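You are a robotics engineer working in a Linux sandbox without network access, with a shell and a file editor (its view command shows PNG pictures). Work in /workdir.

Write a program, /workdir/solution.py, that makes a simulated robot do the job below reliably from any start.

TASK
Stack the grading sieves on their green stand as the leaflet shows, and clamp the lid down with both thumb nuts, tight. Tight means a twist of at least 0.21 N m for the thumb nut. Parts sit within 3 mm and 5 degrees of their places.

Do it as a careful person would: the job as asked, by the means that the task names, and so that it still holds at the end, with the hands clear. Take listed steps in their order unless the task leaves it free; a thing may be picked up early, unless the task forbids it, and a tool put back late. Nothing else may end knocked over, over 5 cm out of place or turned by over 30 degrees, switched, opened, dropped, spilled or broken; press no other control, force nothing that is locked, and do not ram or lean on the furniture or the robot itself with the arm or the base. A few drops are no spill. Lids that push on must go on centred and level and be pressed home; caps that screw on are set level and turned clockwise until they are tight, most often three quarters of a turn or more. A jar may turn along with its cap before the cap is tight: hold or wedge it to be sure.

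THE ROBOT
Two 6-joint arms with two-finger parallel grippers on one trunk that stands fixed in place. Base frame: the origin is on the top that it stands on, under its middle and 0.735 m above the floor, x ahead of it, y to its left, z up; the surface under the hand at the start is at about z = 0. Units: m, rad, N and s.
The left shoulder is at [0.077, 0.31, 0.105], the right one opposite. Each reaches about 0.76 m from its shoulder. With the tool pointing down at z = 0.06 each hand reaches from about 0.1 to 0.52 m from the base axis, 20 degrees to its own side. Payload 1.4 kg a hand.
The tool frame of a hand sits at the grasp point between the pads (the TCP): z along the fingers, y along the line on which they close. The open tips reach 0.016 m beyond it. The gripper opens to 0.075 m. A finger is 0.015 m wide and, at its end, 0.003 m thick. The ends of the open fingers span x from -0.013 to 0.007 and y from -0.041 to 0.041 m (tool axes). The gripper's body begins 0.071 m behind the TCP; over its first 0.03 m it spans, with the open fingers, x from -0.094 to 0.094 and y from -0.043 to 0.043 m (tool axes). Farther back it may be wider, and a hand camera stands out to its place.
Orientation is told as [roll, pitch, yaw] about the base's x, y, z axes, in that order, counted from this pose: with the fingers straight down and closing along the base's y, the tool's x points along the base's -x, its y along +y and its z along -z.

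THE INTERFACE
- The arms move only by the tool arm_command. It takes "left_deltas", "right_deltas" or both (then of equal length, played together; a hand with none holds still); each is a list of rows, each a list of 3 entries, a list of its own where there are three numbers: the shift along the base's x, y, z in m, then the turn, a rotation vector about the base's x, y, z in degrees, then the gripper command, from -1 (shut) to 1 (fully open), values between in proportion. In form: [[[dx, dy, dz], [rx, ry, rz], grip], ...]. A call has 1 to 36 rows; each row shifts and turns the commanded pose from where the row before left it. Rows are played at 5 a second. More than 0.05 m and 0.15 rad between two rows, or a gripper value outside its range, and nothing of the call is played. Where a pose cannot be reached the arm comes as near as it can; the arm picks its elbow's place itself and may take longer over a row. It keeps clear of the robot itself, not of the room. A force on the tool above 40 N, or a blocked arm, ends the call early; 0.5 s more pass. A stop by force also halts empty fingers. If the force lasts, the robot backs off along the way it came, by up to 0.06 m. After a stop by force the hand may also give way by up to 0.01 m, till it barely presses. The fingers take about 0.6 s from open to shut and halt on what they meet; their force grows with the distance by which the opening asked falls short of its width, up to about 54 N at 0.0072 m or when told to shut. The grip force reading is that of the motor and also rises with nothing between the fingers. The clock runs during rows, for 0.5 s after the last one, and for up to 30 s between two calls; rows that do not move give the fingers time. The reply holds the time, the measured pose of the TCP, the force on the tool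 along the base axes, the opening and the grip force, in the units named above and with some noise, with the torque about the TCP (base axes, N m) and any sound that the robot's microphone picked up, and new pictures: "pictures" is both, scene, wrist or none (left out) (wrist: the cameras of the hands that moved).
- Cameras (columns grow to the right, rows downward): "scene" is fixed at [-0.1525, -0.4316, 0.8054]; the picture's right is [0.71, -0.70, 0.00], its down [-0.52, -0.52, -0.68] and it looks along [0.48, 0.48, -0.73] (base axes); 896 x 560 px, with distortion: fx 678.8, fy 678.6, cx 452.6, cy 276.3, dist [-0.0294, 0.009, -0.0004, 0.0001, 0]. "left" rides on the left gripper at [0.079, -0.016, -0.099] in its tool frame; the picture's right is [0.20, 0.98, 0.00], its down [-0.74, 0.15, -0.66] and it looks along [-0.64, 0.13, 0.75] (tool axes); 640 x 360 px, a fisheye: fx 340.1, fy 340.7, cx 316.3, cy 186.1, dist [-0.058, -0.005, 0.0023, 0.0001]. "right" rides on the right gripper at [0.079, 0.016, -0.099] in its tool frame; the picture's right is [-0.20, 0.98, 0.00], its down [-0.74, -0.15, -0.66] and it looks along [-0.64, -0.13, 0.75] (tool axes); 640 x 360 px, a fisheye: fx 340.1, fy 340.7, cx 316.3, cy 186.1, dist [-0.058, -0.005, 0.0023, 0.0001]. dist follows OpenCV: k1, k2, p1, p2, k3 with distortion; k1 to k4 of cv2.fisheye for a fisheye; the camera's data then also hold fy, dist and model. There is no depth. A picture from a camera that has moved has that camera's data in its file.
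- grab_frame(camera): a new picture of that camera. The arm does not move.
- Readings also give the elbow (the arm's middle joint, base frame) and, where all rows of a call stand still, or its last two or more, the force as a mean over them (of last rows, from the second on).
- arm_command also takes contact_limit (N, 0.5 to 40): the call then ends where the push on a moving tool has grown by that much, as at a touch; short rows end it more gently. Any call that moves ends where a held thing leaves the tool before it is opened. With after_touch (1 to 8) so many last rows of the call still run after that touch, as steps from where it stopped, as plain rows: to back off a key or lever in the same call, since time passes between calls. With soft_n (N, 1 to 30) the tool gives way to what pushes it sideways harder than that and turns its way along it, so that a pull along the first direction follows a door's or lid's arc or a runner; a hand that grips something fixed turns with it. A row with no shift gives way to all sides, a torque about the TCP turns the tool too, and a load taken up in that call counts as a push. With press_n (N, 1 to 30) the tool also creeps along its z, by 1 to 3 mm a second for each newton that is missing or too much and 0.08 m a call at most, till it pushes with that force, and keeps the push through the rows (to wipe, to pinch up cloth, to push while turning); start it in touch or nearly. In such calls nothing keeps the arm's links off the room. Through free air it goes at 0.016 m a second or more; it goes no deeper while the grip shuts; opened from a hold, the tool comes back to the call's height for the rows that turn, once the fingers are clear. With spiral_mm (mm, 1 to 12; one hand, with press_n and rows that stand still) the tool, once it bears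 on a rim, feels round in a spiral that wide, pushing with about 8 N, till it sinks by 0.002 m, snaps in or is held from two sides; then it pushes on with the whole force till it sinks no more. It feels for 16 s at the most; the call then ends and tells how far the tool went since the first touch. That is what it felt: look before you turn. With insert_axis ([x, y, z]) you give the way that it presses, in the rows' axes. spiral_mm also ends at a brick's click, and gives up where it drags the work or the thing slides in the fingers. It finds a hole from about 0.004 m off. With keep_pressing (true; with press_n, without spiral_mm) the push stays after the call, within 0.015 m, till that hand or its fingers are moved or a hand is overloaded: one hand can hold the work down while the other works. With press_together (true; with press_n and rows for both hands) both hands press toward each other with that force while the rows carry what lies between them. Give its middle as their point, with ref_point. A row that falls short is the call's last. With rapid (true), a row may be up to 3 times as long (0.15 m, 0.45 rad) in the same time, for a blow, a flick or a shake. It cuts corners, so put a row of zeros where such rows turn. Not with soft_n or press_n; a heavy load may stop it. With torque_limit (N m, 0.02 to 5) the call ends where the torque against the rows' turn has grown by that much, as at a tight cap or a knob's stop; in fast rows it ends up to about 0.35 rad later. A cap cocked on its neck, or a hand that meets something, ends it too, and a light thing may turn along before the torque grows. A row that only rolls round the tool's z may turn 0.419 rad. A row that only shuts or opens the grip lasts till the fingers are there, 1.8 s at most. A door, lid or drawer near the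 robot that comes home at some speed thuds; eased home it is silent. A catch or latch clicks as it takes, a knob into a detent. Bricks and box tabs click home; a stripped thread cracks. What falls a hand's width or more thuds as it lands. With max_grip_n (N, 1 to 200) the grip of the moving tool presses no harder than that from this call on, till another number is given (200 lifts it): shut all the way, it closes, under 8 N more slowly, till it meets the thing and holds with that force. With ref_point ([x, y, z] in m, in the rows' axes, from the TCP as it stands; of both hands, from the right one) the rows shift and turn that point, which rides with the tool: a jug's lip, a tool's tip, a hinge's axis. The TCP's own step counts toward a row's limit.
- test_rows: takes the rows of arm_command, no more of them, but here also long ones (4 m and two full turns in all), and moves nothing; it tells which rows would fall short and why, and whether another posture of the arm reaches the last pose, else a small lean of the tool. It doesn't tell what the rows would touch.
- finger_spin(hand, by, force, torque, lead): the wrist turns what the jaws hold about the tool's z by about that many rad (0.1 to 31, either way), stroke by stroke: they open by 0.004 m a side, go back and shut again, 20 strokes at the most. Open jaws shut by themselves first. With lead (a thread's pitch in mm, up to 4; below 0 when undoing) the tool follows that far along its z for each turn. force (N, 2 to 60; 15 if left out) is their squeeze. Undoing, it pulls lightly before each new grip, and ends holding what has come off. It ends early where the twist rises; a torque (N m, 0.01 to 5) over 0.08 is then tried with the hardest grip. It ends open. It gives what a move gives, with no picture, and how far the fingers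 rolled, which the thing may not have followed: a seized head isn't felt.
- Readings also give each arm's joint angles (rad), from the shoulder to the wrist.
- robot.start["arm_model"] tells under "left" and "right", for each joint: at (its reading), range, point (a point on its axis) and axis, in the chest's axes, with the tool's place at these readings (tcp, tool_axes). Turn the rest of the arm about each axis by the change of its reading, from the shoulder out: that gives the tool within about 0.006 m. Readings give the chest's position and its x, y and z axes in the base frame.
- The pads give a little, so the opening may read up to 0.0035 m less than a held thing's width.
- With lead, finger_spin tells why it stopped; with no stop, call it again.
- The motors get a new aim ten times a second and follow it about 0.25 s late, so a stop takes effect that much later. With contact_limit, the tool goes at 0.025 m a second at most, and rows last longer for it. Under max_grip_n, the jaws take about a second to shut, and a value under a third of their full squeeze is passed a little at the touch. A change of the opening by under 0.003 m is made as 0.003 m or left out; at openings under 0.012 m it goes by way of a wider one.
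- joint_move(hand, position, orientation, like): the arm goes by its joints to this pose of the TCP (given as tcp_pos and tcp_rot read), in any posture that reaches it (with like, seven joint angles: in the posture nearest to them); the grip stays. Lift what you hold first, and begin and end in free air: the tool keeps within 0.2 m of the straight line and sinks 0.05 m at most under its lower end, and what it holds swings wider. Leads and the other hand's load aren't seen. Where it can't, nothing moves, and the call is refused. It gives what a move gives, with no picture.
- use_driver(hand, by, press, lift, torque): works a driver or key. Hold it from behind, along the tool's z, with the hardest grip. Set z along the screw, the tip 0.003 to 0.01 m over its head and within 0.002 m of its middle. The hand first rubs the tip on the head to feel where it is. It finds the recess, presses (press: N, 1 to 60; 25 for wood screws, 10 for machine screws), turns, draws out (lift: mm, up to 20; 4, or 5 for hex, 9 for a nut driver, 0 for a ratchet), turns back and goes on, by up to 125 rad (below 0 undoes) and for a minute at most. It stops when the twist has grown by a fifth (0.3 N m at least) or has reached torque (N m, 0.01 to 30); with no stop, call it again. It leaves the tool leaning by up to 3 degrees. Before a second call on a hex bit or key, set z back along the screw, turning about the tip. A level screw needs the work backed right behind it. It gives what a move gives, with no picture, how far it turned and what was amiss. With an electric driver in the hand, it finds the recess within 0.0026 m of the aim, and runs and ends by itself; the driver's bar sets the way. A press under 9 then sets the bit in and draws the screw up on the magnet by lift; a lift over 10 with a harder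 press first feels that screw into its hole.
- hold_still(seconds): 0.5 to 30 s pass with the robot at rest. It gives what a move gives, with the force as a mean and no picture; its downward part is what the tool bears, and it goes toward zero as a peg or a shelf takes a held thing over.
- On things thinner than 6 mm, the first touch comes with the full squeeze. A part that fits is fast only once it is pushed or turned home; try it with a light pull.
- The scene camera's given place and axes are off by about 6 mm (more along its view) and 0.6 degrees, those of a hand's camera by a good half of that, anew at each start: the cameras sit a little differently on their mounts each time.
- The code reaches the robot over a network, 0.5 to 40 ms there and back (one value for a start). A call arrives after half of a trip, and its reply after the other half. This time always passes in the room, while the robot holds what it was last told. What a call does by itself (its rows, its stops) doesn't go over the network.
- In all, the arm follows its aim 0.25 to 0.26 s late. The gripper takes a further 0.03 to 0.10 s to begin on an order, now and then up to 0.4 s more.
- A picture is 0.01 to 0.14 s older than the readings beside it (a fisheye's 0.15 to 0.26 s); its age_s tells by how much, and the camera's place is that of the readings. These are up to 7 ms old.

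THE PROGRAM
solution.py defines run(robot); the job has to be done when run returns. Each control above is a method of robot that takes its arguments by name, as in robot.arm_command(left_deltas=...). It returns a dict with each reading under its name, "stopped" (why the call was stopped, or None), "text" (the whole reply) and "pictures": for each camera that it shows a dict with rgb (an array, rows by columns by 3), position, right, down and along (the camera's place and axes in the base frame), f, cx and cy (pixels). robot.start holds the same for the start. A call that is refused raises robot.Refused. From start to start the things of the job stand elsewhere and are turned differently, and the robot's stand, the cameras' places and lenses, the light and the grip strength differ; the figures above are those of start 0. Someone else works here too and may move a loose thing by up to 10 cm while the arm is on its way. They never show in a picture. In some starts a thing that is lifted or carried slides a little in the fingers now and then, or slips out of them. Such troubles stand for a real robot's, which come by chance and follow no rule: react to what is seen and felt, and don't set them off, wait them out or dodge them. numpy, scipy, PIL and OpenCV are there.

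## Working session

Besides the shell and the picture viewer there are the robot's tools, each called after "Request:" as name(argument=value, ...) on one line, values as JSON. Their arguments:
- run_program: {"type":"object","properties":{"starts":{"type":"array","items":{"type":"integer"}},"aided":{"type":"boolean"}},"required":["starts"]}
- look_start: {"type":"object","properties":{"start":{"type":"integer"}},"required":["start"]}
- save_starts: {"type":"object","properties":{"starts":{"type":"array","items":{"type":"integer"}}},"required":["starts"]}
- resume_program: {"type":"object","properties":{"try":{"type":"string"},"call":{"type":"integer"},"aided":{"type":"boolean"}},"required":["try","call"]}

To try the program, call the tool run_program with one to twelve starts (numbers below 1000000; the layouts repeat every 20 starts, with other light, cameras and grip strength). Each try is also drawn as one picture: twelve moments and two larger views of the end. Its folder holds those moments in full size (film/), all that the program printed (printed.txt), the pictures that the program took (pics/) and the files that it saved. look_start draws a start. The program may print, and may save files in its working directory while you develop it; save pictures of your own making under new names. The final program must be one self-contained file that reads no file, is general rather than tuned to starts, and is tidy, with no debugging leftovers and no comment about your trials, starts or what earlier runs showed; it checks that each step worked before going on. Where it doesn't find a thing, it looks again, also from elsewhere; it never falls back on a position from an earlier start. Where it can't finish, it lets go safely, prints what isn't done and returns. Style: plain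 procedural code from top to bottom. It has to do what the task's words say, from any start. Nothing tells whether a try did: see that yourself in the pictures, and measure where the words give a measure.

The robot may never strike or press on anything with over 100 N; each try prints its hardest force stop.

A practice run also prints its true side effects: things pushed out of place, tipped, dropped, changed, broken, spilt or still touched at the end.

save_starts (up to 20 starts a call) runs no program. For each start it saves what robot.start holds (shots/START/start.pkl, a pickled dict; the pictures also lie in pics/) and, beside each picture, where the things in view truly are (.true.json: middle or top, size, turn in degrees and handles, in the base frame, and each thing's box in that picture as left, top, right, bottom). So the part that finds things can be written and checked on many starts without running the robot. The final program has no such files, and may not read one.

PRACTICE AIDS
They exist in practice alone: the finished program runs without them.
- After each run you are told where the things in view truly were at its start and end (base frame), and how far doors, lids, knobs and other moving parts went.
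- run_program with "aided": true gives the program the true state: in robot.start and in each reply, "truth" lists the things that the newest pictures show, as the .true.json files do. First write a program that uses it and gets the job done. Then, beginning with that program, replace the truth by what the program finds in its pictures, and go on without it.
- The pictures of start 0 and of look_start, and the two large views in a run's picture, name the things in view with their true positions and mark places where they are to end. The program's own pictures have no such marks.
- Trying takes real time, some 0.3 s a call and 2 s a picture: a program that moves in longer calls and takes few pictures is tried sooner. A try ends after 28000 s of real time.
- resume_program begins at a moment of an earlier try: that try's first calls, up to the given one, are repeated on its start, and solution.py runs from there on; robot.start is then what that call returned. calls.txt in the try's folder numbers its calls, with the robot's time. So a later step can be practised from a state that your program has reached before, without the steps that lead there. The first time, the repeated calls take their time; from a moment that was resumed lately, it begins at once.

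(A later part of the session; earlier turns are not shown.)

```bash
cd /workdir/dev && cat p5_plan.py p3_motion.py
```

```text
# ---------------------------------------------------------------- choosing grips and views
# A plan is a dict: its rating, the hand, the grip (the tool's pose in the thing's frame) and the tool's axes at the goal.

FEASIBLE, NUT_LEAN, RIGHTING, TOPPLE = 0.35, 34, 68, 108
OPEN = {"lid": 0.05, **{name: 0.036 for name in ORDER}, **{name: 0.046 for name in NUTS}}
WIDTH = {"lid": (0.021, 0.028), **{name: (0.0015, 0.007) for name in ORDER}, **{name: (0.0245, 0.032) for name in NUTS}}


def rating(hand, poses, gap, skip=(), brush=0.0):
    """How well these true poses suit: about 1 with ample room in the joints and around the arm."""
    room = min(arm_room(hand, compose(pose, state["offset"][hand])) for pose in poses)
    if room < 0.06:
        return room
    own = hand_balls(hand, gap, None)
    balls = np.array([np.vstack([placed(own, pose), arm_balls(hand, joints_for(hand, pose))]) for pose in poses])
    wanted = np.minimum(0.003 + 0.17 * np.linalg.norm(balls[0, :, :3] - poses[0][0], axis=1), 0.03)
    leeway = (gaps(balls.reshape(-1, 4), skip, brush).reshape(len(poses), -1) / wanted).min()
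    variety = 0.04 * min(state["mishaps"], 3) * chance.normal()
    return min(room / 0.2, leeway, 1) * (1 + variety) + 0.1 * min(room, 0.6) + 0.05 * min(leeway, 2)


def best(plans):
    return max(plans, key=lambda plan: plan["rating"], default={"rating": -1})


def grip_on(name, yaw, lean, side=1):
    """The tool's pose in a thing's frame: round a sieve's wall (the sieve on that side), the lid's knob or a nut's head."""
    R = tool_rot(yaw, lean)
    if name in ORDER:
        return UP * (SIEVE_HEIGHT - 0.004) + R @ [0.0025, -side * WALL_RADIUS, 0], R
    if name == "lid":
        return UP * (KNOB_TOP - 0.005) + R @ [0.002, 0, 0], R
    return UP * (NUT_MIDDLE - 0.0026 - 0.0042 * R[2, 2]) - R @ [0.002, 0, 0.005], R


def turning_grip(yaw, lean):
    """The tool's pose round a nut on its rod: with the fingertips only, which leaves room above the lid."""
    R = tool_rot(yaw, lean)
    return UP * (NUT_MIDDLE + 0.001) - R @ [0.002, 0, 0.009], R


def pick_rating(hand, name, pose, grip, brush=0.0):
    tool = compose(pose, grip)
    return rating(hand, [tool, shifted(tool, UP * 0.06)], OPEN[name], [name], brush)


def way_in(pose):
    """From a place on the stand back to where the way in between the rods begins."""
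    return [pose] + [shifted(pose, world["stand"][1] @ [-x, 0, 0.034]) for x in (0, 0.035, 0.07, 0.105)]


def next_seat():
    """The pose of the next part of the stack; the lid's is turned so that its holes meet the rods."""
    stand, count = world["stand"], len(world["stack"])
    if count == len(ORDER):
        return at_height(stand[0], SEAT_FLOOR + count * SIEVE_PITCH), stand[1] @ rz(np.pi / 2)
    below = world["things"][world["stack"][-1]] if count else stand
    return at_height((stand[0] + below[0]) / 2, SEAT_FLOOR + count * SIEVE_PITCH), np.eye(3)


def plan_sieve(name, pose):
    plans, yaws = [], range(-180, 180, 10)
    for hand, side, (lean, liking) in product(SIDE, (1, -1), ((30, 0.0), (38, -0.15), (20, -0.05), (10, -0.2))):
        grips = [grip_on(name, yaw, lean, side) for yaw in yaws]
        picks = [pick_rating(hand, name, pose, grip) for grip in grips]
        if max(picks) > FEASIBLE:
            puts = [rating(hand, way_in(compose(next_seat(), grip)), 0.02, [name]) for grip in grips]
            plans.append({"rating": min(max(picks), max(puts)) + liking, "hand": hand,
                          "grip": grips[np.argmax(picks)], "axes": grips[np.argmax(puts)][1]})
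    return best(plans)


def plan_lid(name, pose):
    plans, seat = [], next_seat()
    for hand, yaw, (lean, liking) in product(SIDE, range(-180, 1, 10), ((30, 0.0), (38, -0.1), (23, -0.05))):
        goal = compose(seat, grip_on(name, yaw, lean))
        put = rating(hand, way_in(goal)[:4], 0.045, [name])
        for grip in (grip_on(name, yaw, lean), grip_on(name, yaw + 180, lean)) if put > FEASIBLE else ():
            score = min(put, pick_rating(hand, name, pose, grip)) + liking - abs(yaw + 90) / 600
            plans.append({"rating": score, "hand": hand, "grip": grip, "axes": goal[1]})
    return best(plans)


def on_rod(k, z):
    return at_height(rod_foot(k), z), np.eye(3)


def stroke_range(hand, k, lean=NUT_LEAN):
    """The yaws at which a hand can begin and end a clockwise stroke at rod k, and one at which it can come from above."""
    skip = [k] + [name for name in NUTS if world["rods"].get(-k) != name]

    def suits(yaw, height):
        return rating(hand, [compose(on_rod(k, THREAD_START + height), turning_grip(yaw, lean))], OPEN[NUTS[0]], skip)

    yaws = bearing(hand, rod_foot(k)) + np.arange(60, -61, -5)
    span = max((list(row) for good, row in groupby(yaws, key=lambda yaw: suits(yaw, 0) > 0.5) if good), key=len, default=[])
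    entries = [yaw for yaw in span[2:] if suits(yaw, 0.03) > 0.4]
    return (span[0], span[-1], entries[min(1, len(entries) - 1)]) if entries else (0, 0, 0)


def plan_nut(name, pose):
    plans, k = [], next(k for k in (-1, 1) if k not in world["rods"])
    for hand, (lean, liking) in product(SIDE, ((NUT_LEAN, 0.0), (26, -0.1), (40, -0.15))):
        _, last, entry = stroke_range(hand, k, lean)
        for yaw in range(-180, 180, 10) if entry - last >= 30 else ():
            grip = grip_on(name, yaw, lean)
            plans.append({"rating": pick_rating(hand, name, pose, grip) + liking, "hand": hand, "grip": grip,
                          "axes": tool_rot(entry, lean), "rod": k, "last": last + 5})
    return best(plans)


def plan_for(name, pose):
    return (plan_sieve if name in ORDER else plan_lid if name == "lid" else plan_nut)(name, pose)


def lying(name, p, R):
    """The pose of a thing with these axes that touches the board at this place."""
    if name in NUTS:
        return resting_nut(p, R, BOARD_TOP)
    return at_height(p, BOARD_TOP + RIM_RADIUS * np.hypot(R[0, 2], R[1, 2])), R


def free_spots(name):
    """Places on the board with room for this thing, those in the middle of the arms' reach first."""
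    room = 0.09 if name == "lid" else 0.06 if name in ORDER else 0.04
    spots = [world["board"][0] + world["board"][1] @ [x, y, 0]
             for x, y in product(np.arange(-0.09, 0.091, 0.03), np.arange(-0.34, 0.341, 0.04))]
    others = [(pose[0], 0.02 if other in NUTS else 0.085 if other == "lid" else RIM_RADIUS)
              for other, pose in world["things"].items() if other != name]
    spots = [p for p in spots if box_gap(p[None], world["stand"], PLATE_HALF, 1)[0] > room
             and all(np.linalg.norm((p - q)[:2]) > room + size for q, size in others)]
    return sorted(spots, key=lambda p: np.linalg.norm(p - [0.28, 0.25 * (name in NUTS), 0]))


def plan_put_down(hand, name, grip, spots):
    """How a hand with this grip can lay the thing down as upright as may be: a plan with the thing's pose.

    A nut that leans by less than RIGHTING degrees rights itself, and by more than TOPPLE degrees it falls on its head.
    """
    plans, axis = [], grip[1].T @ UP
    for spot, yaw, lean in product(spots, range(-120, 121, 30), (None, 41, 35, -25, -35) if name in NUTS else (None,)):
        R = tool_rot(bearing(hand, spot) + yaw, lean or 0)
        R = turn_onto(R @ axis, UP) @ R if lean is None else R
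        pose = lying(name, spot, R @ grip[1].T)
        score, tilt = pick_rating(hand, name, pose, grip), tilt_of(pose[1])
        if score > FEASIBLE:
            plans.append({"rating": min(score, 0.9) - tilt / 400 + 0.4 * (tilt < RIGHTING) - (tilt > TOPPLE), "pose": pose})
    return best(plans)


def plan_relay(name, pose, brush=0.0):
    """A way to take a thing that no hand can bring to its place at once, and lay it where or how it is easier to take.

    When all else has failed, the hand may brush the leaflet by as little as is needed.
    """
    plans, spots, least = [], free_spots(name)[:8], FEASIBLE - 0.03 * min(state["mishaps"], 6)
    leans, sides = range(-170, 181, 10) if name in NUTS else (-10, 10, 30), (1, -1) if name in ORDER else (1,)
    for hand, lean, side in product(SIDE, leans, sides):
        grips = [grip_on(name, yaw, lean, side) for yaw in range(-180, 180, 15)]
        take = best({"rating": pick_rating(hand, name, pose, grip, brush), "hand": hand, "grip": grip} for grip in grips)
        put = plan_put_down(hand, name, take["grip"], spots) if take["rating"] > least else {"rating": -1}
        if put["rating"] > 0:
            plans.append({**take, "rating": put["rating"] + 0.5 * min(take["rating"], 0.7), "pose": put["pose"]})
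    if not plans and state["mishaps"] > 3 and brush < 0.03:
        return plan_relay(name, pose, brush + 0.012)
    return best(plans)


def plan_view(point, distance):
    """A hand and a pose from which its camera has a free view of the point."""
    plans, patch = [], point + np.array([[0, 0.02, 0], [0, -0.02, 0], [0.02, 0, 0], [-0.02, 0, 0]])
    solids = [solid for name, pose in world["things"].items() if name in world["stack"] for solid in solids_of(name, pose)]
    for hand, yaw, lean in product(SIDE, range(-90, 91, 15), (-10, 5, 20, 35)):
        place, axes = state["mount"][hand]
        R = tool_rot(bearing(hand, point) + yaw, lean)
        eye = point - R @ unit(axes[:, 2] - 0.25 * axes[:, 1]) * distance
        pose = eye - R @ place, R
        room = arm_room(hand, compose(pose, state["offset"][hand]))
        if room > 0.08 and not hidden(eye, patch, solids).any():
            leeway = gaps(np.vstack([placed(state["gripper"][hand], pose), arm_balls(hand, joints_for(hand, pose))])).min()
            variety = 0.03 * min(state["mishaps"], 4) * chance.normal()
            score = min(room / 0.2, leeway / 0.035, 1) - abs(yaw) / 500 - abs(lean - 20) / 200 + variety
            plans.append({"rating": score - np.linalg.norm(point - arm_foot(hand)) / 2, "hand": hand, "pose": pose})
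    return best(plans)


# ---------------------------------------------------------------- clearance

def hand_balls(hand, gap, held):
    """Balls (x, y, z, radius in the tool's frame) that fill the gripper, its camera and what it holds."""
    finger = np.array([[4, 2, 12, 3], [2, 3, 4, 5], [-6, 2, 2, 4], [2, 4, -8, 6], [-14, 3, -9, 5], [0, 7, -22, 8],
                       [-13, 6, -22, 8], [-27, 4, -22, 7], [-2, 11, -38, 10], [-20, 10, -38, 10], [-40, 7, -38, 9],
                       [-4, 13, -55, 12], [-29, 13, -55, 12], [-54, 12, -54, 13], [-74, 12, -63, 14],
                       [-85, 12, -74, 13]]) * 1e-3
    finger = finger + [0, gap / 2, 0, 0]
    side = -SIDE[hand]
    body = [[x, y, -76, 13] for x in (-82, -56, -30, -4) for y in (-32, -11, 11, 32)]
    body += [[-44, 0, z, 32] for z in (-105, -135, -166)] + [[-80, 0, -105, 20]]
    body += [[86, 17 * side, -107, 20], [62, 13 * side, -112, 10], [42, 10 * side, -116, 10],
             [22, 7 * side, -120, 10], [2, 4 * side, -124, 10]]
    balls = [finger, finger * [1, -1, 1, 1], np.array(body) * 1e-3]
    if held:
        own = thing_balls(held[0])
        balls.append(np.c_[held[1][0] + own[:, :3] @ held[1][1].T, own[:, 3]])
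    return np.vstack(balls)


def thing_balls(name):
    a = np.linspace(0, 2 * np.pi, 20, endpoint=False)
    ring = np.c_[np.cos(a), np.sin(a), 0 * a, 0 * a]
    if name in ORDER:
        return np.vstack([ring * (RIM_RADIUS - 0.008) + [0, 0, z, 0.008] for z in (0.008, 0.021, 0.034)])
    if name == "lid":
        bar = [[x * k, 0, 0.014, 0.011] for x in (0.058, 0.073) for k in (1, -1)]
        return np.vstack([ring * (RIM_RADIUS - 0.006) + [0, 0, 0.006, 0.006], bar, [[0, 0, 0.029, 0.014]]])
    return ring[::2] * 0.008 + [0, 0, 0.01, 0.008]


def arm_balls(hand, q):
    points, axes, _ = arm_chain(hand, q)
    forearm = np.linspace(points[2] + 0.03 * UP, points[3], 6)
    upper = np.linspace(points[1], points[2], 6)
    motor = points[4] + np.outer([0.01, 0.05], axes[4])
    return np.c_[np.vstack([forearm, upper, motor]), [0.045] * 12 + [0.038] * 2]


def body_gap(hand, q):
    """The room between the wrist and the first joint's axis, and between the gripper and its own arm."""
    points, _, pose = arm_chain(hand, q)
    outward = (points[4] - points[0]) @ rz(q[0])[:, 0] - 0.07
    if q[2] < 1.9:
        return outward
    column, upper = points[0] + np.outer([0.03, 0.11], UP), np.linspace(points[1], points[2], 9)[1:6]
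    body = np.c_[np.vstack([column, upper]), [0.08, 0.064] + [0.036] * 5]
    own = placed(state["gripper"][hand], pose)
    apart = (np.linalg.norm(own[:, None, :3] - body[:, :3], axis=2) - body[:, 3]).min(1)
    foot = box_gap(own[:, :3], (points[0], np.eye(3)), (0.046, 0.11), 0.06)
    return min(outward, (np.minimum(apart, foot) - own[:, 3]).min())


def arm_room(hand, pose):
    """The arm's room at a read pose, in rad or the like: to its joints' ends, its full stretch and its own body."""
    q = joints_for(hand, pose)
    room = min((q - Q_LOW).min(), (Q_HIGH - q).min(), 0.55 * (q[2] - 0.24) ** 2 - 0.03)
    return room if room < 0 else min(room, 0.06 + 9 * body_gap(hand, q))


def cylinder_gap(P, centre, radius, top):
    side, above = np.hypot(P[:, 0] - centre[0], P[:, 1] - centre[1]) - radius, P[:, 2] - top
    return np.hypot(np.maximum(side, 0), np.maximum(above, 0)) + np.minimum(np.maximum(side, above), 0)


def box_gap(P, pose, half, top):
    local = (P - pose[0]) @ pose[1]
    d = np.c_[np.abs(local[:, :2]) - half, local[:, 2] - top]
    return np.linalg.norm(np.maximum(d, 0), axis=1) + np.minimum(d.max(1), 0)


def leaflet_gap(P):
    block = compose(world["leaflet"], (LEAFLET_SLOPE[:, 0] * 0.1, LEAFLET_SLOPE))
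    return box_gap(P, block, (0.1, LEAFLET_HALF), np.hypot(LEAFLET_LEAN, LEAFLET_TOP))


def gaps(balls, skip=(), brush=0.0):
    """How far each ball is from the nearest thing, but for those named. The leaflet counts as smaller by `brush`."""
    P, board = balls[:, :3], world["board"]
    found = [P[:, 2], (WALLS - (P - board[0]) @ board[1][:, :2]).min(1), np.hypot(P[:, 0], P[:, 1]) - 0.07,
             leaflet_gap(P) + brush, box_gap(P, board, BOARD_HALF, BOARD_TOP), box_gap(P, world["stand"], PLATE_HALF, SEAT_TOP)]
    found += [cylinder_gap(P, rod_foot(k), ROD_RADIUS, ROD_TOP) for k in (1, -1) if k not in skip]
    for name, pose in world["things"].items():
        if name in skip:
            continue
        if name in ORDER:
            found.append(cylinder_gap(P, pose[0], RIM_RADIUS, pose[0][2] + SIEVE_HEIGHT))
        elif name == "lid":
            found += [cylinder_gap(P, pose[0], RIM_RADIUS, pose[0][2] + LID_DISC), box_gap(P, pose, BAR_HALF, BAR_TOP),
                      cylinder_gap(P, pose[0], KNOB_RADIUS, pose[0][2] + KNOB_TOP)]
        else:
            found.append(np.linalg.norm(P - pose[0] - pose[1][:, 2] * 0.011, axis=1) - 0.016)
    return np.min(found, 0) - balls[:, 3]


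def placed(balls, pose):
    return np.c_[pose[0] + balls[:, :3] @ pose[1].T, balls[:, 3]]


def clearance(hand, poses, gap, held=None):
    """For each true pose of the tool, how far the arm and its load stay from everything, also from things not yet found."""
    own = hand_balls(hand, gap, held)
    balls = np.array([np.vstack([placed(own, pose), arm_balls(hand, joints_for(hand, pose))]) for pose in poses])
    room = gaps(balls.reshape(-1, 4)).reshape(len(poses), -1).min(1)
    room = np.minimum(room, (balls[:, :len(own), 2] - own[:, 3]).min(1) - 0.04)
    other = other_hand(hand)
    rest = np.vstack([placed(hand_balls(other, 0.075, state["held"][other])[10::4], read_pose(other)),
                      arm_balls(other, joints_for(other, read_pose(other)))])
    apart = np.linalg.norm(balls[:, ::3, None, :3] - rest[:, :3], axis=3) - balls[:, ::3, None, 3] - rest[:, 3]
    return np.minimum(room, apart.min((1, 2)) - 0.02)


# ---------------------------------------------------------------- moving

def call(name, **arguments):
    try:
        reply = getattr(state["robot"], name)(**arguments)
    except state["robot"].Refused as refusal:
        raise Mishap(f"the robot refused {name}: {refusal}") from None
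    state["reading"].update({key: value for key, value in reply.items() if key.startswith(("left_", "right_"))})
    return reply


def come_to_rest(hand):
    for _ in range(6):
        before = read_pose(hand)
        call("hold_still", seconds=0.5)
        moved = difference(read_pose(hand), before)
        if np.linalg.norm(moved[:3]) < 0.0006 and np.linalg.norm(moved[3:]) < 0.003:
            return


def still_picture(hand):
    """A wrist picture that fits the readings, although it is older than they are."""
    come_to_rest(hand)
    return call("grab_frame", camera=hand)["pictures"][hand]


def play(hand, steps, rest=0, rapid=False):
    """Sends rows, then so many still rows. A step is a read pose to go to, or a gap for the fingers."""
    rows = []
    for step in list(steps) + [None] * rest:
        pose = step if isinstance(step, tuple) else state["aim"][hand]
        if np.isscalar(step):
            state["grip"][hand] = float(np.clip(step / 0.0375 - 1, -1, 1))
        move = difference(pose, state["aim"][hand])
        parts = int(max(np.linalg.norm(move[:3]) / 0.045, np.linalg.norm(move[3:]) / (0.42 if rapid else 0.14))) + 1
        rows += [[(move[:3] / parts).tolist(), np.degrees(move[3:] / parts).tolist(), state["grip"][hand]]] * parts
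        state["aim"][hand] = pose
    for i in range(0, len(rows), 36):
        reply = call("arm_command", **{hand + "_deltas": rows[i:i + 36]}, rapid=rapid)
        if reply["stopped"] or "out of reach" in reply["text"]:
            miss, state["aim"][hand] = difference(state["aim"][hand], read_pose(hand)), read_pose(hand)
            if reply["stopped"] or i + 36 < len(rows) or np.linalg.norm(miss[:3]) > 0.02:
                raise Mishap(f"the {hand} arm did not get there ({reply['stopped'] or 'out of reach'})")


def eased(n):
    """So many shares of a way, closer together at its ends."""
    t = np.arange(1, n + 1) / n
    return t - 0.4 * np.sin(2 * np.pi * t) / (2 * np.pi)


def straight(a, b, step=0.012, turn=0.07):
    d = difference(b, a)
    n = int(max(np.linalg.norm(d[:3]) / step, np.linalg.norm(d[3:]) / turn)) + 1
    return [nudged(a, d * (i + 1) / n) for i in range(n)]


def slide(hand, pose, step=0.012):
    """Moves in a straight line to a true pose."""
    play(hand, straight(state["aim"][hand], as_read(hand, pose), step))


def settle(hand, pose, within=0.0008, tries=8):
    """Corrects what friction leaves of the way to a true pose. Returns the distance that remains."""
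    goal = as_read(hand, pose)
    for i in range(tries + 1):
        miss = difference(goal, read_pose(hand))
        if i == tries or (np.linalg.norm(miss[:3]) < within and np.linalg.norm(miss[3:]) < 8 * within):
            return np.linalg.norm(miss[:3])
        aim = nudged(state["aim"][hand], 0.8 * miss)
        lead = difference(aim, goal)
        lead *= min(1, 0.012 / (np.linalg.norm(lead[:3]) + 1e-9), 0.05 / (np.linalg.norm(lead[3:]) + 1e-9))
        play(hand, [nudged(goal, lead)], rest=1)


def joint_path(hand, corners, step=0.03, turn=0.11):
    """Read poses along straight lines in joint space, slower at the corners."""
    poses = []
    for a, b in zip(corners, corners[1:]):
        fine = [tool_pose(hand, a + (b - a) * t) for t in np.linspace(0, 1, 5)]
        moves = np.array([difference(p, q) for p, q in zip(fine, fine[1:])])
        shift, angle = np.linalg.norm(moves.reshape(-1, 2, 3), axis=2).max(0)
        n = int(4.8 * max(shift / step, angle / turn)) + 1
        poses += [tool_pose(hand, a + (b - a) * s) for s in eased(n)]
    return poses


def find_route(hand, start, goal, gap):
    """Corners of a way in joint space that keeps clear of everything, or None."""
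    held = state["held"][hand]
    ends = [tool_pose(hand, q) for q in (start, goal)]
    errors = [hand_error(hand, pose)[0] for pose in ends]
    error = np.mean([np.r_[e[:3], pose[1].T @ e[3:]] for e, pose in zip(errors, ends)], 0)

    def room(qs):
        poses = [tool_pose(hand, q) for q in qs]
        found = clearance(hand, [(p + error[:3], R @ rot(error[3:])) for p, R in poses], gap, held)
        return poses, np.minimum(found, [body_gap(hand, q) + 0.016 for q in qs])

    end_room = room([start, goal])[1]

    def passable(a, b):
        n = int(np.abs((b - a) * [1, 1, 1, 0.6, 0.5, 0.4]).sum() / 0.04) + 2
        poses, found = room([a + (b - a) * t for t in np.linspace(0, 1, n)])
        near_ends = [[r - 0.003 + 0.15 * np.linalg.norm(p - end[0]) for p, _ in poses] for r, end in zip(end_room, ends)]
        return (found >= np.minimum(np.min(near_ends, 0), 0.022)).all()

    if passable(start, goal):
        return [start, goal]
    reached = [[[start]], [[goal]]]
    for i in range(500):
        mine, theirs = reached[i % 2], reached[1 - i % 2]
        way = mine[0] if i < 60 or chance.random() < 0.4 else mine[chance.integers(len(mine))]
        q = way[-1] + (theirs[0][0] - way[-1]) * chance.random() * chance.choice([0, 0.5, 1])
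        q += chance.normal(size=6) * [0.1, 0.1, 0.1, 0.15, 0.08, 0.15]
        q += np.array([0, -0.45, 0, 0.1, 0, 0]) * chance.random()
        q[2] -= 0.4 * chance.random()
        q = np.clip(q, Q_LOW + 0.03, Q_HIGH - 0.03)
        if room([q])[1][0] < 0.022 or not passable(way[-1], q):
            continue
        mine.append(way + [q])
        for other in [theirs[0]] + sorted(theirs[1:], key=lambda w: np.abs(w[-1] - q).sum())[:2]:
            if passable(q, other[-1]):
                route = mine[-1] + other[::-1]
                return route[::-1] if i % 2 else route
    return None


def travel(hand, pose, gap=None):
    """Goes round all obstacles to a true pose."""
    start = np.clip(joints_for(hand, state["aim"][hand]), Q_LOW, Q_HIGH)
    goal = np.clip(joints_for(hand, as_read(hand, pose)), Q_LOW + 0.005, Q_HIGH - 0.005)
    route = arm_room(hand, as_read(hand, pose)) > -0.05 and find_route(hand, start, goal, max(opening(hand), gap or 0))
    if not route:
        raise Mishap(f"the {hand} arm has no free way to {np.round(pose[0], 3)}")
    play(hand, [gap] * (gap is not None) + joint_path(hand, route))


def parking_joints(hand):
    return np.array([0.9 * SIDE[hand], -0.45, 1.75, 1.3, 0, 0])


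def park(hand):
    """Takes an arm out of the other's way."""
    if np.abs(joints_for(hand, state["aim"][hand]) - parking_joints(hand)).max() > 0.2:
        travel(hand, tool_pose(hand, parking_joints(hand)))


def rise(hand):
    """Lifts the hand straight up over all things and parks it, for which nothing needs to be known."""
    p, R = state["aim"][hand]
    across = rz(np.radians(bearing(hand, p)))[:, 1]
    heights = np.linspace(p[2], max(p[2], 0.26), 7)
    play(hand, [(at_height(p, z), rot(-across * 4.4 * max(z - max(p[2], 0.13), 0)) @ R) for z in heights])
    play(hand, joint_path(hand, [joints_for(hand, state["aim"][hand]), parking_joints(hand)]))


def begin(robot):
    state.update(robot=robot, reading=dict(robot.start), looks=0, errors={hand: [] for hand in SIDE}, solved={},
                 held={hand: None for hand in SIDE}, grip={hand: 1.0 for hand in SIDE}, mount={},
                 offset={hand: (np.zeros(3), np.eye(3)) for hand in SIDE}, hints={}, trust={}, sweeps={}, mishaps=0)
    state["aim"] = {hand: read_pose(hand) for hand in SIDE}
    state["gripper"] = {hand: hand_balls(hand, 0.075, None) for hand in SIDE}
    world.clear()
    world.update(things={}, stack=[], rods={})
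```

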